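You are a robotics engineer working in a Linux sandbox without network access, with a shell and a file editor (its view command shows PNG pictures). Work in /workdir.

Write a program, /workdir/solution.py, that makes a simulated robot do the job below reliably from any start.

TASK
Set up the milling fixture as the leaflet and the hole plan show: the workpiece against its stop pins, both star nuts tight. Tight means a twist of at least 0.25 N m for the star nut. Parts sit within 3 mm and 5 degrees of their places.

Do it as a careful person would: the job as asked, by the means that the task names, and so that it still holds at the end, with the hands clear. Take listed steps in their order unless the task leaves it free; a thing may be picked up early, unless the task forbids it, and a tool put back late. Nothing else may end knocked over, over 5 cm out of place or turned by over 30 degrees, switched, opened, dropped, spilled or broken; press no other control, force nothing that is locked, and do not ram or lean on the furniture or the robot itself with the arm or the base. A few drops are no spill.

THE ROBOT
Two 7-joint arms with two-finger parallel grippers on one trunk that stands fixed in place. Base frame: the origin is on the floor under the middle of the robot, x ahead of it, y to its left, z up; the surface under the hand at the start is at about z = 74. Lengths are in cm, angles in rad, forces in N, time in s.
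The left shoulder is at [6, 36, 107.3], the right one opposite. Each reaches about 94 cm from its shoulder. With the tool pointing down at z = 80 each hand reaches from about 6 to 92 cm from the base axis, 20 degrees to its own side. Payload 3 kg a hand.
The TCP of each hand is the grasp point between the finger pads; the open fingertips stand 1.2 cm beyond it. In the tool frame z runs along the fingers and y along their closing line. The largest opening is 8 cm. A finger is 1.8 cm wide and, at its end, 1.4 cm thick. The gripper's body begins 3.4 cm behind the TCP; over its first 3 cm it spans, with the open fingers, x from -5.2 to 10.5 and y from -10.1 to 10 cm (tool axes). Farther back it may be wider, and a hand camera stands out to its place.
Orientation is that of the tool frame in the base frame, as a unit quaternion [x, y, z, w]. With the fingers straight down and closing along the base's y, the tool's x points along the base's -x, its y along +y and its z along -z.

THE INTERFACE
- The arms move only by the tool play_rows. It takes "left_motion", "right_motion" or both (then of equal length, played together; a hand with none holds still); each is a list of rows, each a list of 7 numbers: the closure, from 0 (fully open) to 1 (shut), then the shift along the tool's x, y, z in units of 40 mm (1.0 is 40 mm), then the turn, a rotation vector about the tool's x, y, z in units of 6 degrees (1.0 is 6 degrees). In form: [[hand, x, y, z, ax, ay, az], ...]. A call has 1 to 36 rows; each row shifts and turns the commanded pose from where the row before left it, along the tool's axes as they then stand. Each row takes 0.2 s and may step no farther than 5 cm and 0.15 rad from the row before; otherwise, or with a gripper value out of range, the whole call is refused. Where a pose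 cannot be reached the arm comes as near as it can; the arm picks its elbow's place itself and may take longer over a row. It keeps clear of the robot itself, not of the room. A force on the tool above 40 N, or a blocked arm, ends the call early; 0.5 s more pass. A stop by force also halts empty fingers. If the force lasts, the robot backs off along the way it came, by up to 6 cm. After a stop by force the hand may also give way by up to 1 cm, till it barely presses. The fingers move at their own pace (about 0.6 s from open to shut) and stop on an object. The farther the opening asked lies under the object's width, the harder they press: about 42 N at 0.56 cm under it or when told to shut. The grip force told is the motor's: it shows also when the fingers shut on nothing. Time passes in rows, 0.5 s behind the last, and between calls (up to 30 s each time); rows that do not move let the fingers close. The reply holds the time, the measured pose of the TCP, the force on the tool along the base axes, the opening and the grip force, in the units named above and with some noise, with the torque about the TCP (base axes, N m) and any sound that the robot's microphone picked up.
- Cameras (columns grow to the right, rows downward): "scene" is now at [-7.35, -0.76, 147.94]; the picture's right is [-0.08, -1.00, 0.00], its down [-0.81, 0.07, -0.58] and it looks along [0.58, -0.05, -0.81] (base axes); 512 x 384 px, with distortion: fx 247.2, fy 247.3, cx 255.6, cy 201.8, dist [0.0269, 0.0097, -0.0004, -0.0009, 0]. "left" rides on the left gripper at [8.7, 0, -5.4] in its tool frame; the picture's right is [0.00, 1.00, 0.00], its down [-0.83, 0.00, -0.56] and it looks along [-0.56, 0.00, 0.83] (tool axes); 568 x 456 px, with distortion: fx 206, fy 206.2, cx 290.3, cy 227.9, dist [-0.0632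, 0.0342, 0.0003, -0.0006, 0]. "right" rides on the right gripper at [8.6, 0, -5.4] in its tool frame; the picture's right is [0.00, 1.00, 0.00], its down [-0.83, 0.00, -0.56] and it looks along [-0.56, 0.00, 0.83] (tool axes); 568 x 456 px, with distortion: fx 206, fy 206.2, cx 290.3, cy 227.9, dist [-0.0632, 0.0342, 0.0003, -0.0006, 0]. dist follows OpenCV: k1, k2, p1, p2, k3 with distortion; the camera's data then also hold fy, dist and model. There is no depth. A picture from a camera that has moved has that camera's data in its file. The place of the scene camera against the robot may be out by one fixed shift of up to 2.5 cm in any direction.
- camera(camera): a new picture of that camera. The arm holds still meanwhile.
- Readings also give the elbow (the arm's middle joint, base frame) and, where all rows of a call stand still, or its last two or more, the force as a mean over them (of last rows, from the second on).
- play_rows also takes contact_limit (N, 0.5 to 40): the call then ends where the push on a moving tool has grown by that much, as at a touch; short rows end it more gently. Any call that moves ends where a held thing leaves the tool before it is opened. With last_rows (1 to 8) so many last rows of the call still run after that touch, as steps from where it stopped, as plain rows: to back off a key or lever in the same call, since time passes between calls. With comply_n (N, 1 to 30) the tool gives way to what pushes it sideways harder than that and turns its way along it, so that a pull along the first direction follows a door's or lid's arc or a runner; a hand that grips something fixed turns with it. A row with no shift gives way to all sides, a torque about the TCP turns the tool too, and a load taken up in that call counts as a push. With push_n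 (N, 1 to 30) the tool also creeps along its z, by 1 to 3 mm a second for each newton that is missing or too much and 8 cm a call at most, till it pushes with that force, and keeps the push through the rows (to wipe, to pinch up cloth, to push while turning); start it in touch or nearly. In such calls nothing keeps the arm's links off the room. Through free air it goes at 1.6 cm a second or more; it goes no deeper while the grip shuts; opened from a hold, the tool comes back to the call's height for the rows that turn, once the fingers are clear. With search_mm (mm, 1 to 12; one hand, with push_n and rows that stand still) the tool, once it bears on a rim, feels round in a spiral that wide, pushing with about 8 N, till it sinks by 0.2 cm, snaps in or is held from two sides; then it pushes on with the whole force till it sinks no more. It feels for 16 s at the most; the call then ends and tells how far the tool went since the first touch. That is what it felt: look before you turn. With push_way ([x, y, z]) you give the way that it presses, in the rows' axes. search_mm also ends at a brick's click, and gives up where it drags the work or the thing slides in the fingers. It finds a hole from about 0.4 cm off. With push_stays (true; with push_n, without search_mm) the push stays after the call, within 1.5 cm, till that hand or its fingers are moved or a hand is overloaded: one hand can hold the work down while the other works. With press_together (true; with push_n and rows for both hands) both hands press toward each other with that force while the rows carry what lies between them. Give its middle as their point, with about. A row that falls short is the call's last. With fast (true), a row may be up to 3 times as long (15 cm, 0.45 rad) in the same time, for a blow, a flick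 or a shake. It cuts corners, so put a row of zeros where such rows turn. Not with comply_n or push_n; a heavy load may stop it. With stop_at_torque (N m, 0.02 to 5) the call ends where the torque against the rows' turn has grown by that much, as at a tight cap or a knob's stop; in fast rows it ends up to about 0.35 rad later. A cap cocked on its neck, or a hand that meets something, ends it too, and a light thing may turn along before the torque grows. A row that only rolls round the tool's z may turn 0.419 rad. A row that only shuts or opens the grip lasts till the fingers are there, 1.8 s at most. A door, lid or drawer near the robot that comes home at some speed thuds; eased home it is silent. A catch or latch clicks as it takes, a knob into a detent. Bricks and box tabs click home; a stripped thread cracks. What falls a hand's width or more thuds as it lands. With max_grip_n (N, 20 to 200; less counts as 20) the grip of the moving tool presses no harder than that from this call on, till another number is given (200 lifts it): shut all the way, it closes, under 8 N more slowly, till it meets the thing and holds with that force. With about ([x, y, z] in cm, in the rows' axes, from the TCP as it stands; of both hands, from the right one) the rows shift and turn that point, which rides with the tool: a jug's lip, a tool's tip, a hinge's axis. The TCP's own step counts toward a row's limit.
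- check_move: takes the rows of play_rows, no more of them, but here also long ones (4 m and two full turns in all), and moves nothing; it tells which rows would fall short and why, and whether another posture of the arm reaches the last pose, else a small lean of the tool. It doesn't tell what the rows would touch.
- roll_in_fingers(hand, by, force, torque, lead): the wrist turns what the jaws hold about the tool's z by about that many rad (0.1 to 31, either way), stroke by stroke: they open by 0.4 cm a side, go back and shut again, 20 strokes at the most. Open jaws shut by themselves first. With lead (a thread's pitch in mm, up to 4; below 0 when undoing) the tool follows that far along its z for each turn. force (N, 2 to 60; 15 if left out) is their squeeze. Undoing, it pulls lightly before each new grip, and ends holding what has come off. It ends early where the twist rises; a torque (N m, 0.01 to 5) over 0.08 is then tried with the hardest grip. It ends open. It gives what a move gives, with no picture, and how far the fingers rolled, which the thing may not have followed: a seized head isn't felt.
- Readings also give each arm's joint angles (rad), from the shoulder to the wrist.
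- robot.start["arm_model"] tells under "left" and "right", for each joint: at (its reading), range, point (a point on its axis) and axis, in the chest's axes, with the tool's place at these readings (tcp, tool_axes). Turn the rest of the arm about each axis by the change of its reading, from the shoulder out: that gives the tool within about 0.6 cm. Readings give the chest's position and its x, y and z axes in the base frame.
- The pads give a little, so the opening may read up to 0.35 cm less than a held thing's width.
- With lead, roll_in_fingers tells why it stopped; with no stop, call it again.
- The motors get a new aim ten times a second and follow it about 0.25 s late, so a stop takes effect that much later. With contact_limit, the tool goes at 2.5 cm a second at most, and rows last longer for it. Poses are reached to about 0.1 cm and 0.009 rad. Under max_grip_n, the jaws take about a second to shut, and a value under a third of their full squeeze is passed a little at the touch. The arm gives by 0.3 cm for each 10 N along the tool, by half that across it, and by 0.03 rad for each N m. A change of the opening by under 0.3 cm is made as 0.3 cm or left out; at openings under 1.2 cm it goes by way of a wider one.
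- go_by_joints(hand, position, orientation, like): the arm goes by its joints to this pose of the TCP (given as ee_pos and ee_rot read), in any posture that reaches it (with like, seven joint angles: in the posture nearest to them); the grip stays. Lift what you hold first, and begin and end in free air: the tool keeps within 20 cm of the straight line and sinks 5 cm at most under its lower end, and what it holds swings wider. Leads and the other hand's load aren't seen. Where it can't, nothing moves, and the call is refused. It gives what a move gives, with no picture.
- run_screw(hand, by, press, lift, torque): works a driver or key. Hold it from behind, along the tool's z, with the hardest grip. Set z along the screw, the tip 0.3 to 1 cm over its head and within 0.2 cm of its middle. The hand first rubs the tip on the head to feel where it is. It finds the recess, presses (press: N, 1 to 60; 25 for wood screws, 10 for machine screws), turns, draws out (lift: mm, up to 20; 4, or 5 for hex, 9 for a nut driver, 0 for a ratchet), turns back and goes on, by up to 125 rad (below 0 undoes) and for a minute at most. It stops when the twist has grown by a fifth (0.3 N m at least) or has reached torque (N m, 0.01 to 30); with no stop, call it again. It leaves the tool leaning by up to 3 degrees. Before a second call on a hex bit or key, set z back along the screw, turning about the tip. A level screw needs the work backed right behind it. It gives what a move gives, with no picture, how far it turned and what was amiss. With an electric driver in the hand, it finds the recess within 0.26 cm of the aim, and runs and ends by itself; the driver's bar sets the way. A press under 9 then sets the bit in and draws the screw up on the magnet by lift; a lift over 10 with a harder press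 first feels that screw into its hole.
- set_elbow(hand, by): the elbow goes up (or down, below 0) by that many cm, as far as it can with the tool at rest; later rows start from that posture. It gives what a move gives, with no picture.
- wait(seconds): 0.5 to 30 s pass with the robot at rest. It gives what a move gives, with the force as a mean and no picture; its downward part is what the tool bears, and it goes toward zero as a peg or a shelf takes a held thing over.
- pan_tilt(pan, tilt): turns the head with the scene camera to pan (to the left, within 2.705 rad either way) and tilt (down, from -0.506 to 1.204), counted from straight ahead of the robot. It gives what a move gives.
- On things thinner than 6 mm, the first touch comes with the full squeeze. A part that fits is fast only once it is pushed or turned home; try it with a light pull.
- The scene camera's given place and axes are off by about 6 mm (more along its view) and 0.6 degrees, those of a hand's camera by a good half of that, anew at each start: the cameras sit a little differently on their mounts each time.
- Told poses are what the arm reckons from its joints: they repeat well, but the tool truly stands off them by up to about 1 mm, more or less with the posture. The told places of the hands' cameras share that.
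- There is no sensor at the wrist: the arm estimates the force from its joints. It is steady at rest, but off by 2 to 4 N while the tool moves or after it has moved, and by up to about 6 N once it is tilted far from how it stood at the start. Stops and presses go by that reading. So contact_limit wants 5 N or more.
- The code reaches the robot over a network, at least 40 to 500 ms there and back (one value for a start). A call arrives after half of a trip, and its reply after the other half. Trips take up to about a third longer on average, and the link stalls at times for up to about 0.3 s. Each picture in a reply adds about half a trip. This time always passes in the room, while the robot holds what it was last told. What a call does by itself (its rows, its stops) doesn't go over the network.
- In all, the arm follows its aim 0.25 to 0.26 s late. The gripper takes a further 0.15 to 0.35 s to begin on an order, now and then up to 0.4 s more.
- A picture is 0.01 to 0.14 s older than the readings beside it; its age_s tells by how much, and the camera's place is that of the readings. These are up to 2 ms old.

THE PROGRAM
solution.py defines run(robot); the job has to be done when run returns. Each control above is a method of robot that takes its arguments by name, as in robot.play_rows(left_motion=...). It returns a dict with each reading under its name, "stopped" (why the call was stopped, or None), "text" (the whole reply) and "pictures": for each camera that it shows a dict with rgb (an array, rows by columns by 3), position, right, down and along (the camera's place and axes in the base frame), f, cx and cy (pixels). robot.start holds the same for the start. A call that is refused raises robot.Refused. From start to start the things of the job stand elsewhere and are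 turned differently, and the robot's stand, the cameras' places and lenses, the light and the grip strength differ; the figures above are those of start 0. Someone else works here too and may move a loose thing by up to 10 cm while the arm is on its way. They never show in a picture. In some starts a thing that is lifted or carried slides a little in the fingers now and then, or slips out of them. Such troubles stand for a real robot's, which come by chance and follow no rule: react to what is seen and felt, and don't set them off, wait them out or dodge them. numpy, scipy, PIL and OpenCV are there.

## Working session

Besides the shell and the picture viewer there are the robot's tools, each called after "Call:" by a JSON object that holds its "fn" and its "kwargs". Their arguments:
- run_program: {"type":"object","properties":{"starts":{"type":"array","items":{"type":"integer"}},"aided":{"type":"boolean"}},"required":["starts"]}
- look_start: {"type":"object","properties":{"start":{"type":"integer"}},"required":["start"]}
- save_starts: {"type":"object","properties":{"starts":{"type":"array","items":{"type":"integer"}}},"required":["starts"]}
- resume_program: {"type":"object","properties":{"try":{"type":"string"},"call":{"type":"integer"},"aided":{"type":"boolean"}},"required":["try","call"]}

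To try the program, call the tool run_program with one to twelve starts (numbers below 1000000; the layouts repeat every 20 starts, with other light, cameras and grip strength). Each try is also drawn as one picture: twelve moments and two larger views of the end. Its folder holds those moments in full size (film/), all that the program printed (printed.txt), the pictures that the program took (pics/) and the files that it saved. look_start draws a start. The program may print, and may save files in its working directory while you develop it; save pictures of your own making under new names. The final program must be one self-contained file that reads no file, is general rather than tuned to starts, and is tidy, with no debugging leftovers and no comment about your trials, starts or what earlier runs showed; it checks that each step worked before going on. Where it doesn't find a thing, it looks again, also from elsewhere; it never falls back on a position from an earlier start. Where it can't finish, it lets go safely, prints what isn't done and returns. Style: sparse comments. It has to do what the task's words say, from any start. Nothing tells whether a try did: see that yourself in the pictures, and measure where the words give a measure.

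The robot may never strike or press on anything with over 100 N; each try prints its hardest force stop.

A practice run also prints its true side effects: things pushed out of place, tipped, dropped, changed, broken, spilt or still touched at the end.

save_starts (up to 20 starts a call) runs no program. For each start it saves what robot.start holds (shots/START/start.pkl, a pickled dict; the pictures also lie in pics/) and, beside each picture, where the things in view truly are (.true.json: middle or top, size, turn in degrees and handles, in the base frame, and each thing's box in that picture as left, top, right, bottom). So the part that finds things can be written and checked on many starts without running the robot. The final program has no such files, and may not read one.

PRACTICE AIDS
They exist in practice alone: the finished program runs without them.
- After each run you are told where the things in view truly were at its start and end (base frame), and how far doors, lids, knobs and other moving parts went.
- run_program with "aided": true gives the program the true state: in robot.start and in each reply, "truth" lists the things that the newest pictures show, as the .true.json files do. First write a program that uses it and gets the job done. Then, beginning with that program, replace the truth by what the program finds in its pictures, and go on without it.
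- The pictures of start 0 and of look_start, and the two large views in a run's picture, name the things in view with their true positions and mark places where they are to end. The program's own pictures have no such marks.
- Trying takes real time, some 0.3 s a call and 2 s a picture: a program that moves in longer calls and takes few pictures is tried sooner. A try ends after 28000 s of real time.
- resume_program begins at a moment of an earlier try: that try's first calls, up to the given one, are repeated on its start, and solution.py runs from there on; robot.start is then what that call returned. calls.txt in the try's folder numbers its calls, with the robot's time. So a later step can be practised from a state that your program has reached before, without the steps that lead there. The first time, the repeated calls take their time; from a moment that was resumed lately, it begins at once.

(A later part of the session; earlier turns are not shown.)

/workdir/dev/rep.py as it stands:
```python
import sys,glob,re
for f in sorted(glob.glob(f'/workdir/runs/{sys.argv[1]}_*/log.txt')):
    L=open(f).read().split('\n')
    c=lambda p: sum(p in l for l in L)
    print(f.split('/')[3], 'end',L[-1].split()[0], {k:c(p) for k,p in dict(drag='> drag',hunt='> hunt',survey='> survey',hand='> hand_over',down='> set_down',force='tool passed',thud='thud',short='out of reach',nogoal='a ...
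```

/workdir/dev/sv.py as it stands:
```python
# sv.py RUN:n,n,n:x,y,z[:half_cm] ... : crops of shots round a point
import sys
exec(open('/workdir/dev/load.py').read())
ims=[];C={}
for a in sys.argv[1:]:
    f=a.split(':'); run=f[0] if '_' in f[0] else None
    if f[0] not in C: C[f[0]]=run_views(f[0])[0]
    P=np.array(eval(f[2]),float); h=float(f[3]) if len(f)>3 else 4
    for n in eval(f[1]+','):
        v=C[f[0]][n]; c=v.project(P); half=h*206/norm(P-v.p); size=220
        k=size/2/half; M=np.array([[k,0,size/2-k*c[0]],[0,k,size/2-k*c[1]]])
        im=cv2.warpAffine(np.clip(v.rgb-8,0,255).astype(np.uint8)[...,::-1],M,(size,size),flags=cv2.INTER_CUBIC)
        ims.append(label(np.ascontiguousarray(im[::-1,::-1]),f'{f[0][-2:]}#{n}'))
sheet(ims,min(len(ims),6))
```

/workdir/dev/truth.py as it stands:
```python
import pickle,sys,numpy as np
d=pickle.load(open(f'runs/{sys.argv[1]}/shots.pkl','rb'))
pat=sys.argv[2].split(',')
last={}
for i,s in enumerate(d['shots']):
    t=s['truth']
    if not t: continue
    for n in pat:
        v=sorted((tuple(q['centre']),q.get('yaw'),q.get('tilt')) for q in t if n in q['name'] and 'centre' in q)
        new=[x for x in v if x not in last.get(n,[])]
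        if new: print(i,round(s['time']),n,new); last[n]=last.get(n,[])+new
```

Call:
{"fn": "run_program", "kwargs": {"starts": [112,113,114,115,116,117,118,119,127,123,134,129], "aided": true}}

```text
start 112: the program ran to its end; ended at 1025 s after 495 calls; force stops 0; side effects: none; picture: runs/020_start112/film.png
truly, at the start (base frame, cm): rest pad middle [64.3, 23.4, 75.3], turned -113.0 degrees; rest pad middle [43.4, 37.7, 75.3], turned 86.0 degrees; rest pad middle [62.8, 19.3, 75.3], turned 43.0 degrees; stop pin middle [41.6, 31.0, 75.9], turned 172.0 degrees; stop pin middle [57.4, 30.1, 76.4], turned 174.0 degrees; stop pin middle [55.2, 19.8, 75.9], turned 138.0 degrees; heel post middle [41.1, 9.9, 76.3], turned -108.0 degrees; heel post middle [43.8, 42.3, 76.3], turned 123.0 degrees; datum ball middle [67.1, 44.0, 76.5], turned -159.0 degrees; tool setter middle [64.5, 37.1, 76.7], turned 25.0 degrees; aluminium workpiece middle [41.2, -37.9, 75.7], turned 83.0 degrees; strap clamp middle [40.5, -13.4, 74.6], turned 61.0 degrees; thick washer middle [66.9, -35.2, 74.4], turned -96.0 degrees; strap clamp middle [54.2, -26.7, 74.6], turned 115.0 degrees; thick washer middle [39.1, -5.3, 74.4], turned -95.0 degrees; star nut middle [53.0, -45.9, 75.1], turned 133.0 degrees
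truly, at the end (base frame, cm): rest pad middle [52.5, 0.0, 76.0], turned -143.0 degrees; rest pad middle [55.5, -6.0, 76.0], turned -139.0 degrees; stop pin middle [58.5, 6.0, 76.6], turned 155.0 degrees; stop pin middle [52.5, 9.1, 76.7], turned 133.0 degrees; stop pin middle [58.5, -6.0, 76.7], turned -171.0 degrees; heel post middle [55.5, -11.9, 77.0], turned -109.0 degrees; heel post middle [55.5, 12.0, 77.0], turned 33.0 degrees; datum ball middle [61.4, 12.0, 77.2], turned 51.0 degrees; tool setter middle [49.5, -9.0, 77.4], turned -125.0 degrees; aluminium workpiece middle [54.7, 0.1, 79.1], turned 90.0 degrees; strap clamp middle [55.5, 9.3, 79.8], turned 90.0 degrees; thick washer middle [55.4, -9.0, 80.8], turned -47.0 degrees; strap clamp middle [55.5, -9.3, 79.8], turned -90.0 degrees; thick washer middle [55.4, 9.0, 80.8], turned -96.0 degrees; star nut middle [55.5, 9.0, 82.3], turned 163.0 degrees; star nut middle [55.5, -9.0, 82.3], turned -88.0 degrees
the stop pin slipped out; trying again
the heel post slipped out; trying again

start 113: the program ran to its end; ended at 932 s after 446 calls; force stops 0; side effects: none; picture: runs/020_start113/film.png
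truly, at the start (base frame, cm): rest pad middle [58.2, 24.9, 75.3], turned -3.0 degrees; rest pad middle [32.5, 50.6, 75.3], turned -99.0 degrees; rest pad middle [32.1, 3.9, 75.3], turned 109.0 degrees; stop pin middle [36.0, 39.4, 75.9], turned 36.0 degrees; stop pin middle [37.8, 21.9, 75.9], turned -3.0 degrees; stop pin middle [60.0, 36.1, 75.9], turned 178.0 degrees; heel post middle [57.1, 45.3, 76.3], turned 47.0 degrees; heel post middle [38.7, 48.4, 76.3], turned 84.0 degrees; datum ball middle [52.3, 52.2, 76.5], turned -39.0 degrees; tool setter middle [60.9, 29.3, 76.7], turned 140.0 degrees; aluminium workpiece middle [34.8, -20.0, 75.7], turned -91.0 degrees; strap clamp middle [54.1, -19.0, 74.6], turned -1.0 degrees; thick washer middle [35.1, -5.2, 74.4], turned -76.0 degrees; strap clamp middle [43.9, -23.3, 74.6], turned 166.0 degrees; thick washer middle [40.2, -31.7, 74.4], turned -149.0 degrees; star nut middle [53.5, -31.7, 75.1], turned 84.0 degrees
truly, at the end (base frame, cm): rest pad middle [50.5, -1.0, 76.0], turned 21.0 degrees; stop pin middle [53.5, -1.0, 76.7], turned 63.0 degrees; stop pin middle [53.5, 11.0, 76.6], turned -17.0 degrees; stop pin middle [47.5, 14.1, 76.7], turned 117.0 degrees; heel post middle [50.5, 17.0, 77.0], turned 47.0 degrees; heel post middle [50.5, -7.0, 77.0], turned 84.0 degrees; datum ball middle [56.5, 17.0, 77.2], turned -99.0 degrees; tool setter middle [44.5, -4.0, 77.4], turned -10.0 degrees; aluminium workpiece middle [49.7, 5.1, 79.1], turned -90.0 degrees; strap clamp middle [50.4, 14.3, 79.8], turned 90.0 degrees; thick washer middle [50.5, 14.0, 80.8], turned -76.0 degrees; strap clamp middle [50.4, -4.3, 79.8], turned -90.0 degrees; thick washer middle [50.6, -4.0, 80.8], turned -150.0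 degrees; star nut middle [50.5, 14.0, 82.3], turned 119.0 degrees; star nut middle [50.5, -4.0, 82.3], turned -74.0 degrees; pin stand middle [48.5, 37.0, 75.0], turned -90.0 degrees
the strap clamp is not where it was; trying again

start 114: the program ran to its end; ended at 269 s after 183 calls; force stops 0; side effects: none; picture: runs/020_start114/film.png
truly, at the start (base frame, cm): rest pad middle [77.6, 12.8, 75.3], turned 175.0 degrees; rest pad middle [79.7, 35.8, 75.3], turned -95.0 degrees; rest pad middle [56.7, -9.7, 75.3], turned -97.0 degrees; stop pin middle [65.7, 21.8, 76.4], turned -90.0 degrees; stop pin middle [65.7, 12.2, 76.4], turned -90.0 degrees; stop pin middle [76.0, 19.1, 75.9], turned 108.0 degrees; heel post middle [53.0, 28.3, 76.3], turned -60.0 degrees; heel post middle [53.5, 11.4, 76.3], turned 82.0 degrees; datum ball middle [76.4, 6.4, 76.5], turned -21.0 degrees; tool setter middle [57.4, 22.0, 76.7], turned 161.0 degrees; aluminium workpiece middle [62.4, -50.1, 75.7], turned -97.0 degrees; strap clamp middle [61.4, -37.7, 74.6], turned -4.0 degrees; thick washer middle [55.2, -55.2, 74.4], turned 129.0 degrees; strap clamp middle [80.4, -57.3, 74.6], turned 80.0 degrees; thick washer middle [80.0, -46.8, 74.4], turned 22.0 degrees; star nut middle [72.9, -48.1, 75.1], turned -11.0 degrees
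truly, at the end (base frame, cm): rest pad middle [67.5, -15.0, 76.0], turned 146.0 degrees; rest pad middle [70.5, -9.0, 76.0], turned -65.0 degrees; rest pad middle [52.5, -6.6, 74.9], turned 0.0 degrees; stop pin middle [65.7, 21.8, 76.4], turned -90.0 degrees; stop pin middle [65.7, 12.2, 76.4], turned -90.0 degrees; stop pin middle [76.0, 19.1, 75.9], turned 108.0 degrees; heel post middle [53.0, 28.3, 76.3], turned -60.0 degrees; heel post middle [53.5, 11.4, 76.3], turned 82.0 degrees; datum ball middle [76.4, 6.4, 76.5], turned -21.0 degrees; tool setter middle [57.4, 22.0, 76.7], turned 161.0 degrees; aluminium workpiece middle [62.4, -50.1, 75.7], turned -97.0 degrees; strap clamp middle [61.4, -37.7, 74.6], turned -4.0 degrees; thick washer middle [55.2, -55.2, 74.4], turned 129.0 degrees; strap clamp middle [80.4, -57.3, 74.6], turned 80.0 degrees; thick washer middle [80.0, -46.8, 74.4], turned 22.0 degrees; star nut middle [72.9, -48.1, 75.1], turned -11.0 degrees
the rest pad is not where it was; trying again
the fingers missed the rest pad; trying again
go_by_joints was refused: it found no way there; nothing moved; trying again
go_by_joints was refused: it found no way there; nothing moved; trying again
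go_by_joints was refused: it found no way there; nothing moved; trying again
go_by_joints was refused: it found no way there; nothing moved; trying again
go_by_joints was refused: it found no way there; nothing moved; trying again
go_by_joints was refused: it found no way there; nothing moved; trying again
go_by_joints was refused: it found no way there; nothing moved; trying again
go_by_joints was refused: it found no way there; nothing moved; trying again
go_by_joints was refused: it found no way there; nothing moved; trying again
go_by_joints was refused: it found no way there; nothing moved; trying again
go_by_joints was refused: it found no way there; nothing moved; trying again
go_by_joints was refused: it found no way there; nothing moved; trying again
go_by_joints was refused: it found no way there; nothing moved; trying again
go_by_joints was refused: it found no way there; nothing moved; trying again
go_by_joints was refused: it found no way there; nothing moved; trying again
go_by_joints was refused: it found no way there; nothing moved; trying again
go_by_joints was refused: it found no way there; nothing moved; trying again
go_by_joints was refused: it found no way there; nothing moved; trying again
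go_by_joints was refused: it found no way there; nothing moved; trying again
go_by_joints was refused: it found no way there; nothing moved; trying again
go_by_joints was refused: it found no way there; nothing moved; trying again
go_by_joints was refused: it found no way there; nothing moved; trying again
go_by_joints was refused: it found no way there; nothing moved; trying again
Stopped: the rest pad could not be put in. Not done: rest pad C7, stop pin B2, stop pin D3, stop pin D7, workpiece C5, heel post C1, heel post C9, strap clamp C2, strap clamp C8, washer C2, washer C8, star nut C2, star nut C8, tool setter A8, datum ball E1

start 115: the program ran to its end; ended at 982 s after 431 calls; force stops 0; side effects: none; picture: runs/020_start115/film.png
truly, at the start (base frame, cm): rest pad middle [43.8, 16.8, 75.3], turned -23.0 degrees; rest pad middle [43.7, 27.5, 75.3], turned 111.0 degrees; rest pad middle [36.4, 28.1, 75.3], turned -50.0 degrees; stop pin middle [35.9, 32.1, 75.9], turned 88.0 degrees; stop pin middle [50.7, 27.2, 76.4], turned -90.0 degrees; stop pin middle [62.5, 34.8, 75.9], turned -131.0 degrees; heel post middle [36.8, 12.4, 76.3], turned -55.0 degrees; heel post middle [66.0, 25.3, 76.3], turned 63.0 degrees; datum ball middle [42.2, 32.9, 76.5], turned -11.0 degrees; tool setter middle [61.0, 23.3, 76.7], turned 103.0 degrees; aluminium workpiece middle [40.2, -31.5, 75.7], turned -90.0 degrees; strap clamp middle [51.6, -37.6, 74.6], turned 0.0 degrees; thick washer middle [67.8, -33.0, 74.4], turned -62.0 degrees; strap clamp middle [50.5, -47.8, 74.6], turned 111.0 degrees; thick washer middle [51.9, -22.5, 74.4], turned 113.0 degrees; star nut middle [64.2, -24.1, 75.1], turned 9.0 degrees
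truly, at the end (base frame, cm): rest pad middle [52.5, 0.0, 76.0], turned 111.0 degrees; rest pad middle [55.5, -6.0, 76.0], turned 85.0 degrees; stop pin middle [58.5, -6.0, 76.6], turned 117.0 degrees; stop pin middle [58.5, 6.0, 76.6], turned -104.0 degrees; stop pin middle [52.5, 9.0, 76.6], turned -174.0 degrees; heel post middle [55.5, 12.0, 77.0], turned -56.0 degrees; heel post middle [55.5, -12.0, 77.0], turned -27.0 degrees; datum ball middle [61.5, 12.0, 77.2], turned -101.0 degrees; tool setter middle [49.5, -9.0, 77.4], turned -45.0 degrees; aluminium workpiece middle [54.7, 0.1, 79.1], turned -90.0 degrees; strap clamp middle [55.4, 9.3, 79.8], turned 90.0 degrees; thick washer middle [55.6, 8.9, 80.8], turned -63.0 degrees; strap clamp middle [55.6, -9.3, 79.8], turned -90.0 degrees; thick washer middle [55.4, -9.0, 80.8], turned 112.0 degrees; star nut middle [55.5, -9.0, 82.3], turned 45.0 degrees; star nut middle [55.5, 9.0, 82.3], turned 132.0 degrees

start 116: the program ran to its end; ended at 1067 s after 418 calls; force stops 0; side effects: none; picture: runs/020_start116/film.png
truly, at the start (base frame, cm): rest pad middle [40.1, 11.1, 75.3], turned -71.0 degrees; rest pad middle [36.4, 15.1, 75.3], turned 130.0 degrees; rest pad middle [42.6, -19.1, 75.3], turned -113.0 degrees; stop pin middle [42.0, 22.8, 75.9], turned 65.0 degrees; stop pin middle [44.3, 14.1, 75.9], turned 98.0 degrees; stop pin middle [65.2, 26.8, 75.9], turned -87.0 degrees; heel post middle [61.3, 17.2, 76.3], turned -90.0 degrees; heel post middle [64.6, 11.4, 76.3], turned -101.0 degrees; datum ball middle [62.1, 22.2, 76.5], turned -144.0 degrees; tool setter middle [41.7, -1.7, 76.7], turned -84.0 degrees; aluminium workpiece middle [44.3, -38.4,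 75.7], turned 147.0 degrees; strap clamp middle [50.1, -52.2, 74.6], turned -180.0 degrees; thick washer middle [39.1, -7.0, 74.4], turned -143.0 degrees; strap clamp middle [71.5, -62.0, 74.6], turned -33.0 degrees; thick washer middle [65.8, -29.2, 74.4], turned -134.0 degrees; star nut middle [61.9, -45.0, 75.1], turned -130.0 degrees
truly, at the end (base frame, cm): rest pad middle [52.5, -10.0, 76.0], turned -11.0 degrees; rest pad middle [55.5, -16.0, 76.0], turned -54.0 degrees; stop pin middle [58.5, -4.0, 76.6], turned 48.0 degrees; stop pin middle [52.5, -1.0, 76.6], turned 65.0 degrees; stop pin middle [58.5, -16.0, 76.7], turned -85.0 degrees; heel post middle [55.5, -22.0, 77.0], turned -90.0 degrees; heel post middle [55.5, 2.0, 77.0], turned -146.0 degrees; datum ball middle [61.5, 2.1, 77.2], turned 21.0 degrees; tool setter middle [49.5, -19.0, 77.4], turned 66.0 degrees; aluminium workpiece middle [54.7, -9.9, 79.1], turned -90.0 degrees; strap clamp middle [55.5, -19.2, 79.8], turned -91.0 degrees; thick washer middle [55.5, -19.0, 80.8], turned -145.0 degrees; strap clamp middle [55.4, -0.7, 79.8], turned 90.0 degrees; thick washer middle [55.4, -0.9, 80.8], turned -134.0 degrees; star nut middle [55.5, -1.0, 82.3], turned -106.0 degrees; star nut middle [55.5, -19.0, 82.3], turned -75.0 degrees

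start 117: the program ran to its end; ended at 903 s after 417 calls; force stops 0; side effects: none; picture: runs/020_start117/film.png
truly, at the start (base frame, cm): rest pad middle [66.3, 45.8, 75.3], turned 95.0 degrees; rest pad middle [65.7, 21.7, 75.3], turned -77.0 degrees; rest pad middle [43.2, 27.7, 75.3], turned 152.0 degrees; stop pin middle [45.2, 43.3, 75.9], turned -83.0 degrees; stop pin middle [45.3, 36.6, 75.9], turned -11.0 degrees; stop pin middle [66.8, 28.6, 75.9], turned -23.0 degrees; heel post middle [38.2, 8.3, 76.3], turned -160.0 degrees; heel post middle [37.1, 13.1, 76.3], turned 66.0 degrees; datum ball middle [43.3, 12.6, 76.5], turned 102.0 degrees; tool setter middle [37.8, 32.2, 76.7], turned 51.0 degrees; aluminium workpiece middle [41.4, -31.6, 75.7], turned -111.0 degrees; strap clamp middle [40.8, -7.6, 74.6], turned -37.0 degrees; thick washer middle [60.4, -44.9, 74.4], turned -85.0 degrees; strap clamp middle [60.3, -22.7, 74.6], turned 84.0 degrees; thick washer middle [59.4, -40.5, 74.4], turned -82.0 degrees; star nut middle [52.8, -28.8, 75.1], turned -30.0 degrees
truly, at the end (base frame, cm): rest pad middle [52.5, 0.0, 76.0], turned 95.0 degrees; rest pad middle [55.5, -6.0, 76.0], turned 118.0 degrees; stop pin middle [58.5, 6.0, 76.6], turned -81.0 degrees; stop pin middle [58.5, -6.0, 76.7], turned 20.0 degrees; stop pin middle [52.5, 9.0, 76.6], turned -54.0 degrees; heel post middle [55.5, 12.0, 77.0], turned -161.0 degrees; heel post middle [55.5, -12.0, 77.0], turned 22.0 degrees; datum ball middle [61.5, 12.1, 77.2], turned 102.0 degrees; tool setter middle [49.5, -9.0, 77.4], turned -99.0 degrees; aluminium workpiece middle [54.7, 0.0, 79.1], turned -90.0 degrees; strap clamp middle [55.6, -9.3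, 79.8], turned -91.0 degrees; thick washer middle [55.4, 9.0, 80.8], turned -86.0 degrees; strap clamp middle [55.5, 9.3, 79.8], turned 89.0 degrees; thick washer middle [55.6, -9.0, 80.8], turned -82.0 degrees; star nut middle [55.5, 9.0, 82.3], turned 2.0 degrees; star nut middle [55.5, -9.0, 82.3], turned -13.0 degrees

start 118: the program ran to its end; ended at 1204 s after 495 calls; force stops 3, the hardest at 40 N; side effects: none; picture: runs/020_start118/film.png
truly, at the start (base frame, cm): rest pad middle [50.1, 38.8, 75.3], turned -134.0 degrees; rest pad middle [66.5, 19.1, 75.3], turned -134.0 degrees; rest pad middle [44.6, 10.1, 75.3], turned -12.0 degrees; stop pin middle [45.2, 33.4, 75.9], turned 21.0 degrees; stop pin middle [49.0, 22.9, 75.9], turned -134.0 degrees; stop pin middle [67.4, 29.3, 75.9], turned -93.0 degrees; heel post middle [45.4, 5.6, 76.3], turned 161.0 degrees; heel post middle [42.6, -1.1, 76.3], turned -126.0 degrees; datum ball middle [72.5, 20.4, 76.5], turned -176.0 degrees; tool setter middle [45.1, 18.1, 76.7], turned -107.0 degrees; aluminium workpiece middle [53.9, -35.4, 75.7], turned -92.0 degrees; strap clamp middle [73.4, -20.0, 74.6], turned 93.0 degrees; thick washer middle [66.2, -40.6, 74.4], turned -73.0 degrees; strap clamp middle [64.8, -29.5, 74.6], turned 104.0 degrees; thick washer middle [46.1, -32.3, 74.4], turned -100.0 degrees; star nut middle [74.0, -37.4, 75.1], turned 122.0 degrees
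truly, at the end (base frame, cm): rest pad middle [60.5, -11.0, 76.0], turned 105.0 degrees; rest pad middle [57.5, -5.0, 76.0], turned -11.0 degrees; stop pin middle [63.5, 1.0, 76.6], turned 7.0 degrees; stop pin middle [63.5, -11.0, 76.7], turned -135.0 degrees; stop pin middle [57.4, 4.0, 76.6], turned -99.0 degrees; heel post middle [60.5, -17.0, 77.0], turned 161.0 degrees; heel post middle [60.5, 7.0, 77.0], turned -125.0 degrees; datum ball middle [66.5, 7.0, 77.2], turned -11.0 degrees; tool setter middle [54.5, -14.0, 77.4], turned 43.0 degrees; aluminium workpiece middle [59.7, -5.0, 79.1], turned -90.0 degrees; strap clamp middle [60.6, -14.3, 79.8], turned -91.0 degrees; thick washer middle [60.5, 4.0, 80.8], turned -73.0 degrees; strap clamp middle [60.4, 4.3, 79.8], turned 90.0 degrees; thick washer middle [60.5, -14.0, 80.8], turned -103.0 degrees; star nut middle [60.5, -14.0, 82.3], turned 150.0 degrees; star nut middle [60.5, 4.0, 82.3], turned -43.0 degrees

start 119: the program ran to its end; ended at 983 s after 441 calls; force stops 0; side effects: none; picture: runs/020_start119/film.png
truly, at the start (base frame, cm): rest pad middle [33.3, -7.7, 75.3], turned -71.0 degrees; rest pad middle [27.4, -7.8, 75.3], turned 44.0 degrees; rest pad middle [30.3, 1.7, 75.3], turned 53.0 degrees; stop pin middle [37.3, 34.1, 75.9], turned -179.0 degrees; stop pin middle [41.1, 10.4, 76.4], turned -96.0 degrees; stop pin middle [55.3, 23.4, 75.9], turned -21.0 degrees; heel post middle [34.7, 16.2, 76.3], turned -148.0 degrees; heel post middle [48.5, 31.4, 76.3], turned 24.0 degrees; datum ball middle [32.0, 25.4, 76.5], turned -99.0 degrees; tool setter middle [25.8, -21.4, 76.7], turned 46.0 degrees; aluminium workpiece middle [33.7, -51.6,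 75.7], turned 87.0 degrees; strap clamp middle [56.0, -54.6, 74.6], turned 18.0 degrees; thick washer middle [58.6, -15.7, 74.4], turned 23.0 degrees; strap clamp middle [25.3, -53.3, 74.6], turned 68.0 degrees; thick washer middle [32.3, -24.9, 74.4], turned 84.0 degrees; star nut middle [44.6, -51.8, 75.1], turned 80.0 degrees
truly, at the end (base frame, cm): rest pad middle [42.5, -15.0, 76.0], turned -117.0 degrees; rest pad middle [45.5, -21.0, 76.0], turned 149.0 degrees; stop pin middle [48.5, -21.0, 76.7], turned -165.0 degrees; stop pin middle [42.5, -6.0, 76.7], turned -153.0 degrees; stop pin middle [48.5, -9.0, 76.6], turned -36.0 degrees; heel post middle [45.5, -3.0, 77.0], turned -148.0 degrees; heel post middle [45.5, -27.0, 77.0], turned 39.0 degrees; datum ball middle [51.5, -3.0, 77.2], turned -129.0 degrees; tool setter middle [39.5, -24.0, 77.4], turned -75.0 degrees; aluminium workpiece middle [44.7, -14.9, 79.1], turned 90.0 degrees; strap clamp middle [45.5, -5.8, 79.8], turned 89.0 degrees; thick washer middle [45.4, -6.0, 80.8], turned 23.0 degrees; strap clamp middle [45.5, -24.4, 79.8], turned -90.0 degrees; thick washer middle [45.5, -24.0, 80.8], turned 84.0 degrees; star nut middle [45.5, -24.0, 82.3], turned 103.0 degrees; star nut middle [45.5, -6.0, 82.3], turned 11.0 degrees
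the workpiece slipped out; trying again

start 127: the program ran to its end; ended at 1036 s after 442 calls; force stops 0; side effects: none; picture: runs/020_start127/film.png
truly, at the start (base frame, cm): rest pad middle [45.2, 23.5, 75.3], turned 8.0 degrees; rest pad middle [40.3, 5.9, 75.3], turned -11.0 degrees; rest pad middle [40.2, -3.3, 75.3], turned 15.0 degrees; stop pin middle [39.4, 25.2, 75.9], turned 123.0 degrees; stop pin middle [45.0, 13.4, 75.9], turned 174.0 degrees; stop pin middle [64.2, 10.3, 75.9], turned -105.0 degrees; heel post middle [66.4, 23.9, 76.3], turned 98.0 degrees; heel post middle [40.4, -10.8, 76.3], turned 72.0 degrees; datum ball middle [47.2, 35.1, 76.5], turned -103.0 degrees; tool setter middle [40.3, 36.4, 76.7], turned 84.0 degrees; aluminium workpiece middle [44.1, -48.7, 75.7], turned 91.0 degrees; strap clamp middle [67.7, -25.5, 74.6], turned -91.0 degrees; thick washer middle [41.9, -36.3, 74.4], turned -52.0 degrees; strap clamp middle [53.8, -37.3, 74.6], turned 118.0 degrees; thick washer middle [70.1, -55.8, 74.4], turned -31.0 degrees; star nut middle [55.5, -52.4, 75.1], turned 161.0 degrees
truly, at the end (base frame, cm): rest pad middle [55.5, -20.9, 76.0], turned 84.0 degrees; rest pad middle [52.5, -15.0, 76.0], turned 16.0 degrees; stop pin middle [58.5, -20.9, 76.7], turned 117.0 degrees; stop pin middle [58.5, -8.9, 76.6], turned 156.0 degrees; stop pin middle [52.5, -5.9, 76.6], turned -153.0 degrees; heel post middle [55.5, -26.9, 77.0], turned 143.0 degrees; heel post middle [55.5, -3.0, 77.0], turned 42.0 degrees; datum ball middle [61.4, -3.0, 77.2], turned 173.0 degrees; tool setter middle [49.5, -24.0, 77.4], turned -65.0 degrees; aluminium workpiece middle [54.7, -14.9, 79.1], turned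 90.0 degrees; strap clamp middle [55.4, -24.3, 79.8], turned -90.0 degrees; thick washer middle [55.5, -23.9, 80.8], turned -52.0 degrees; strap clamp middle [55.4, -5.7, 79.8], turned 89.0 degrees; thick washer middle [55.5, -6.0, 80.8], turned -16.0 degrees; star nut middle [55.5, -6.0, 82.3], turned -166.0 degrees; star nut middle [55.5, -24.0, 82.3], turned 73.0 degrees

start 123: the program ran to its end; ended at 1005 s after 461 calls; force stops 0; side effects: none; picture: runs/020_start123/film.png
truly, at the start (base frame, cm): rest pad middle [64.4, 34.4, 75.3], turned 13.0 degrees; rest pad middle [37.3, 15.8, 75.3], turned 56.0 degrees; rest pad middle [38.6, 29.5, 75.3], turned 147.0 degrees; stop pin middle [61.7, 40.1, 75.9], turned 27.0 degrees; stop pin middle [50.7, 27.2, 76.4], turned -90.0 degrees; stop pin middle [67.7, 20.3, 75.9], turned 24.0 degrees; heel post middle [37.2, 42.4, 76.3], turned -15.0 degrees; heel post middle [37.0, 10.9, 76.3], turned 110.0 degrees; datum ball middle [45.0, 35.1, 76.5], turned -92.0 degrees; tool setter middle [63.5, 21.1, 75.3], turned -90.0 degrees; aluminium workpiece middle [44.9, -27.6, 75.7], turned 122.0 degrees; strap clamp middle [66.9, -23.8, 74.6], turned -87.0 degrees; thick washer middle [41.2, 5.2, 74.4], turned 143.0 degrees; strap clamp middle [58.4, -40.2, 74.6], turned -69.0 degrees; thick washer middle [51.9, -40.4, 74.4], turned -68.0 degrees; star nut middle [55.8, -23.7, 75.1], turned -144.0 degrees
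truly, at the end (base frame, cm): rest pad middle [52.5, 0.0, 76.0], turned 14.0 degrees; rest pad middle [55.5, -6.0, 76.0], turned 41.0 degrees; stop pin middle [52.5, 9.0, 76.7], turned 27.0 degrees; stop pin middle [58.5, 6.0, 76.6], turned -104.0 degrees; stop pin middle [58.5, -6.0, 76.7], turned 55.0 degrees; heel post middle [55.5, -12.0, 77.0], turned -90.0 degrees; heel post middle [55.5, 12.0, 77.0], turned 110.0 degrees; datum ball middle [61.5, 12.0, 77.2], turned -77.0 degrees; tool setter middle [49.5, -9.0, 77.4], turned -180.0 degrees; aluminium workpiece middle [54.7, 0.1, 79.1], turned -90.0 degrees; strap clamp middle [55.5, -9.3, 79.8], turned -90.0 degrees; thick washer middle [55.6, -8.9, 80.8], turned 143.0 degrees; strap clamp middle [55.5, 9.2, 79.8], turned 90.0 degrees; thick washer middle [55.5, 9.0, 80.8], turned -69.0 degrees; star nut middle [55.5, 9.0, 82.3], turned -124.0 degrees; star nut middle [55.5, -9.0, 82.3], turned -153.0 degrees

start 134: the program ran to its end; ended at 998 s after 459 calls; force stops 0; side effects: none; picture: runs/020_start134/film.png
truly, at the start (base frame, cm): rest pad middle [77.6, 12.8, 75.3], turned 175.0 degrees; rest pad middle [79.7, 35.8, 75.3], turned -95.0 degrees; rest pad middle [56.7, -9.7, 75.3], turned -97.0 degrees; stop pin middle [65.7, 21.8, 76.4], turned -90.0 degrees; stop pin middle [65.7, 12.2, 76.4], turned -90.0 degrees; stop pin middle [76.0, 19.1, 75.9], turned 108.0 degrees; heel post middle [53.0, 28.3, 76.3], turned -60.0 degrees; heel post middle [53.5, 11.4, 76.3], turned 82.0 degrees; datum ball middle [76.4, 6.4, 76.5], turned -21.0 degrees; tool setter middle [57.4, 22.0, 76.7], turned 161.0 degrees; aluminium workpiece middle [62.4, -50.1, 75.7],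 turned -97.0 degrees; strap clamp middle [61.4, -37.7, 74.6], turned -4.0 degrees; thick washer middle [55.2, -55.2, 74.4], turned 129.0 degrees; strap clamp middle [80.4, -57.3, 74.6], turned 80.0 degrees; thick washer middle [80.0, -46.8, 74.4], turned 22.0 degrees; star nut middle [72.9, -48.1, 75.1], turned -11.0 degrees
truly, at the end (base frame, cm): rest pad middle [67.5, -15.0, 76.0], turned -155.0 degrees; stop pin middle [67.4, -6.0, 76.7], turned -153.0 degrees; heel post middle [70.5, -27.0, 77.0], turned -60.0 degrees; heel post middle [70.5, -3.0, 77.0], turned 82.0 degrees; datum ball middle [76.5, -3.0, 77.2], turned 144.0 degrees; tool setter middle [64.5, -24.0, 77.4], turned 161.0 degrees; aluminium workpiece middle [69.7, -14.9, 79.1], turned -90.0 degrees; strap clamp middle [70.4, -5.6, 79.8], turned 90.0 degrees; thick washer middle [70.4, -6.0, 80.8], turned 130.0 degrees; strap clamp middle [70.5, -24.2, 79.8], turned -90.0 degrees; thick washer middle [70.4, -24.0, 80.8], turned 23.0 degrees; star nut middle [70.5, -6.0, 82.3], turned 18.0 degrees; star nut middle [70.5, -24.0, 82.3], turned 77.0 degrees

start 129: the program ran to its end; ended at 1147 s after 503 calls; force stops 0; side effects: none; picture: runs/020_start129/film.png
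truly, at the start (base frame, cm): rest pad middle [44.7, 37.3, 75.3], turned 177.0 degrees; rest pad middle [67.7, 16.8, 75.3], turned -76.0 degrees; rest pad middle [65.9, 42.7, 75.3], turned -146.0 degrees; stop pin middle [40.0, 26.8, 75.9], turned 90.0 degrees; stop pin middle [53.0, 16.8, 76.4], turned -95.0 degrees; stop pin middle [58.9, 21.1, 76.4], turned -95.0 degrees; heel post middle [50.2, 21.7, 76.6], turned 160.0 degrees; heel post middle [45.4, 25.9, 76.3], turned -126.0 degrees; datum ball middle [66.1, 22.1, 76.5], turned 27.0 degrees; tool setter middle [37.5, 8.7, 76.7], turned 162.0 degrees; aluminium workpiece middle [41.4, -49.2, 75.7], turned 111.0 degrees; strap clamp middle [40.0, -28.8, 74.6], turned 50.0 degrees; thick washer middle [50.2, -29.0, 74.4], turned -86.0 degrees; strap clamp middle [54.8, -51.2, 74.6], turned 104.0 degrees; thick washer middle [50.0, -35.3, 74.4], turned 6.0 degrees; star nut middle [67.6, -43.0, 75.1], turned -157.0 degrees
truly, at the end (base frame, cm): rest pad middle [52.5, -10.0, 76.0], turned 177.0 degrees; rest pad middle [55.5, -15.9, 76.0], turned -16.0 degrees; stop pin middle [58.5, -15.9, 76.7], turned 135.0 degrees; stop pin middle [58.5, -3.9, 76.6], turned -99.0 degrees; stop pin middle [52.4, -0.9, 76.6], turned -125.0 degrees; heel post middle [55.5, -22.0, 77.0], turned 122.0 degrees; heel post middle [55.5, 2.0, 77.0], turned -115.0 degrees; datum ball middle [61.4, 2.0, 77.2], turned -168.0 degrees; tool setter middle [49.5, -19.0, 77.4], turned -48.0 degrees; aluminium workpiece middle [54.7, -9.9, 79.1], turned -90.0 degrees; strap clamp middle [55.4, -19.3, 79.8], turned -89.0 degrees; thick washer middle [55.4, -19.0, 80.8], turned -85.0 degrees; strap clamp middle [55.4, -0.7, 79.8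], turned 90.0 degrees; thick washer middle [55.4, -1.0, 80.8], turned 50.0 degrees; star nut middle [55.5, -1.0, 82.3], turned -135.0 degrees; star nut middle [55.5, -19.0, 82.3], turned 30.0 degrees
the heel post is not where it was; trying again
the heel post slipped out; trying again
the heel post slipped out; trying again
the strap clamp is not where it was; trying again
```

```bash
cd /workdir; python3 dev/rep.py 020; W=230 ./why 020_start114 'is not where' 12 26; python3 dev/truth.py 020_start114 'rest pad' | tail -4
```

```text
020_start112 end 1024.8 {'hunt': 2, 'hand': 1, 'down': 1}
020_start113 end 931.8 {'hunt': 1}
020_start114 end 269.2 {'hunt': 1, 'hand': 1, 'down': 1}
020_start115 end 981.5 {}
020_start116 end 1066.7 {}
020_start117 end 902.9 {}
020_start118 end 1203.9 {'drag': 5, 'hunt': 5, 'force': 3}
020_start119 end 982.5 {'hunt': 1}
020_start123 end 1004.5 {'drag': 1, 'hunt': 1, 'hand': 1}
020_start127 end 1036.3 {'drag': 1, 'hunt': 1}
020_start129 end 1146.6 {'hunt': 4, 'hand': 2}
020_start134 end 997.8 {'down': 2}
 3.5 > swing_to [30.01 64.01 98.31]
 5.1 go_by_joints left {position:(30.01 64.01 98.31) orientation:(0.00 1.00 0.00 0.00) like:(-0.86 -0.30 0.00 2.60 0.00 0.80 -0.86)} (30.03 64.05 98.35) (0.90 0.10 0.00) w 7.99 
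 58.8 update (#1 #2 #3 #4 #5 #6 #7 #8 #9 #10 #11 #12 #13 #14 #15 #16 #17 #18) (None) 
 58.8 get_bearings [70.60 -14.91 76.16] ([0.12 -0.06 -0.07 -0.01 -0.01 0.00] [-0.06 -0.04 0.01] [5.12 0.10 -0.26]) ([0.04 0.26 -0.37 0.00 0.00 0.01] [0.06 0.04 -0.01] [4.93 0.07 -0.25])
 58.8 > install (rest pad C3 -1.50)
 58.8 > pick right <rest pad [56.76 -9.60 73.98] t0 h0 s0.76 e0.83r> grip([-0.78 0.00 3.04] c0.25 u0) <rest pad [56.76 -9.60 73.98] t0 h0 s0.00 e0.00> 3.00
 88.7 track (#19) <rest pad [56.78 -9.60 73.98] t0 h0 s0.76 e0.83r>
 93.5 track (#19 #20) None
!! the rest pad is not where it was; trying again
 94.8 > hunt [56.76 -9.59 77.16] rest pad
 106.3 update (#21 #22 #23 #24) (rest pad) 
 106.3 > pick left <rest pad [79.80 35.91 73.99] t0 h2 s0.64 e0.83r> grip([-0.78 0.00 3.04] c0.25 u0) <rest pad [79.80 35.91 73.99] t0 h-165 s0.00 e0.00> 3.00
 125.0 track (#25) <rest pad [79.75 35.83 73.99] t0 h2 s0.68 e0.79r>
 129.7 track (#25 #26) <rest pad [79.75 35.82 73.99] t0 h3 s0.67 e0.81r>
 131.0 shut_on R(y-165 l14) 1.66 <rest pad [-0.86 0.00 3.06] t166 h-180 s0.00 e0.00> <rest pad [-0.92 -0.00 3.05] t165 h-180 s0.00 e0.74>
 131.0 > lower left <rest pad [70.61 -8.91 74.66] t0 h-135 s0.00 e0.00> 1.50 True
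 136.0 slide #28 [-0.01 0.03 -0.01] 0.03 0.72
 140.2 slide #29 [-0.02 0.03 -0.01] -0.45 0.71
 146.2 left {contact_limit:7.00} (70.63 -8.91 77.89) (-0.20 -2.00 -0.30) w 1.66 TOUCH r10
 146.2 lower <rest pad [70.62 -8.93 74.70] t0 h-135 s0.00 e0.00> R(y-135 l14) q (0.52 1.21 0.26 0.93 -0.56 1.05 -1.46)
 149.6 at_goal True <rest pad [70.62 -8.95 74.66] t0 h-91 s0.76 e0.80> [0.02 -0.04 0.00]
 149.6 > install (rest pad B5 -1.50)
 149.6 > pick left <rest pad [77.70 12.87 74.01] t0 h2 s0.70 e0.83r> grip([0.62 0.00 3.04] c0.20 u0) <rest pad [77.70 12.87 74.01] t0 h-30 s0.00 e0.00> 2.11
 154.7 track (#31) <rest pad [77.70 12.87 74.01] t0 h2 s0.69 e0.80r>
 159.5 track (#31 #32) <rest pad [77.71 12.87 74.03] t0 h2 s0.66 e0.75r>
 160.8 shut_on R(y-30 l11) 1.70 <rest pad [0.59 -0.00 3.07] t169 h-180 s0.00 e0.00> <rest pad [0.55 0.07 3.07] t169 h-180 s0.00 e0.60>
 160.8 > lower left <rest pad [67.60 -14.91 74.66] t0 h-60 s0.00 e0.00> 1.50 True
 165.0 slide #34 [0.05 0.04 0.13] -0.28 0.76 SLID [0.05 0.00 0.13] -0.28 0.76
 166.8 slide #35 [0.03 0.04 0.08] -0.30 0.80
 170.5 left {contact_limit:7.00} (67.55 -15.02 77.99) (-1.80 -2.40 -0.50) w 1.66 TOUCH r11
 170.5 lower <rest pad [67.61 -14.99 74.72] t0 h-60 s0.00 e0.00> R(y-60 l11) q (0.53 1.14 0.23 1.10 -0.18 0.74 -0.30)
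 174.3 at_goal True <rest pad [67.64 -14.92 74.66] t0 h-90 s0.81 e0.84> [0.04 -0.01 0.00]
 174.3 > install (rest pad C7 -1.50)
 174.3 > pick right <rest pad [53.83 -16.58 76.66] t180 h-180 s0.47 e0.60r> grip([0.00 0.00 -0.05] c0.00 u1) <rest pad [53.83 -16.58 76.66] t180 h175 s0.00 e0.00> 3.00
 184.5 track (#37) <rest pad [53.98 -16.70 76.66] t180 h180 s0.29 e0.46r>
38 189 rest pad [((53.3, -17.3, 74.9), -23.0, 90)]
39 192 rest pad [((53.8, -17.3, 74.9), -4.0, 90)]
40 197 rest pad [((61.9, -0.3, 93.1), -90.0, 89)]
42 252 rest pad [((52.5, -6.6, 78.7), 2.0, 90)]
```

View /workdir/runs/020_start114/film.png

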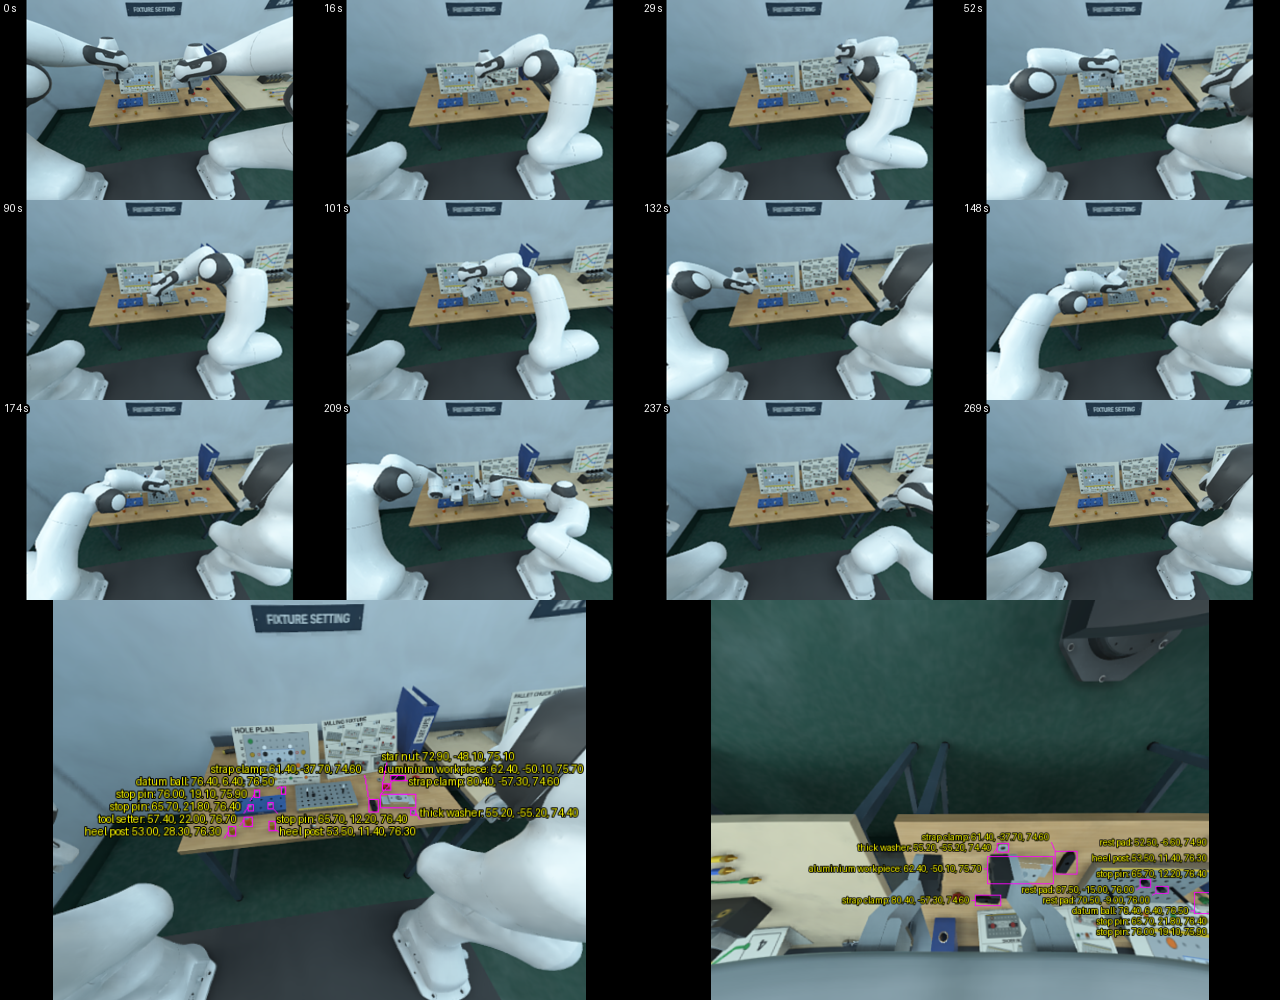

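```bash
cd /workdir && W=260 ./lv 020_start114 '184.5' 24 | uniq; python3 dev/sv.py 020_start114:22,23,37,38,39:53.5,-17,75.5:4  020_start114:40,41:61.9,-0.3,93.1:7
```

```text
 184.5 track (#37) <rest pad [53.98 -16.70 76.66] t180 h180 s0.29 e0.46r>
 189.3 track (#37 #38) <rest pad [54.01 -16.60 76.66] t180 h180 s0.30 e0.39r>
 191.5 shut_on R(y-4 l0) 1.07 <rest pad [0.11 0.00 -0.04] t0 h0> <rest pad [-0.03 0.01 -0.21] t0 h0 s0.00 e0.36>
 191.5 > hand_over right
 216.7 > swing_to [30.01 64.01 98.31]
 218.6 go_by_joints left {position:(29.95 63.97 98.32) orientation:(0.00 1.00 0.00 0.00) like:(-0.86 -0.30 0.00 2.60 0.00 0.80 -0.86)} (29.97 63.98 98.28) (0.40 -2.80 -0.10) w 3.40 
!! the fingers missed the rest pad
 224.3 > swing_to [30.01 -63.99 98.31]
!! go_by_joints was refused: it found no way there; nothing moved
 225.3 > swing_to [30.01 -63.99 98.31]
!! go_by_joints was refused: it found no way there; nothing moved
 226.4 > swing_to [30.01 -63.99 98.31]
!! go_by_joints was refused: it found no way there; nothing moved
 227.4 > swing_to [30.01 -63.99 98.31]
!! go_by_joints was refused: it found no way there; nothing moved
 228.4 > swing_to [30.01 -63.99 98.31]
!! go_by_joints was refused: it found no way there; nothing moved
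 229.5 > swing_to [30.01 -63.99 98.31]
!! go_by_joints was refused: it found no way there; nothing moved
 230.5 > swing_to [30.01 -63.99 98.31]
!! go_by_joints was refused: it found no way there; nothing moved
 231.5 > swing_to [30.01 -63.99 98.31]
!! go_by_joints was refused: it found no way there; nothing moved
 232.5 > swing_to [30.01 -63.99 98.31]
```

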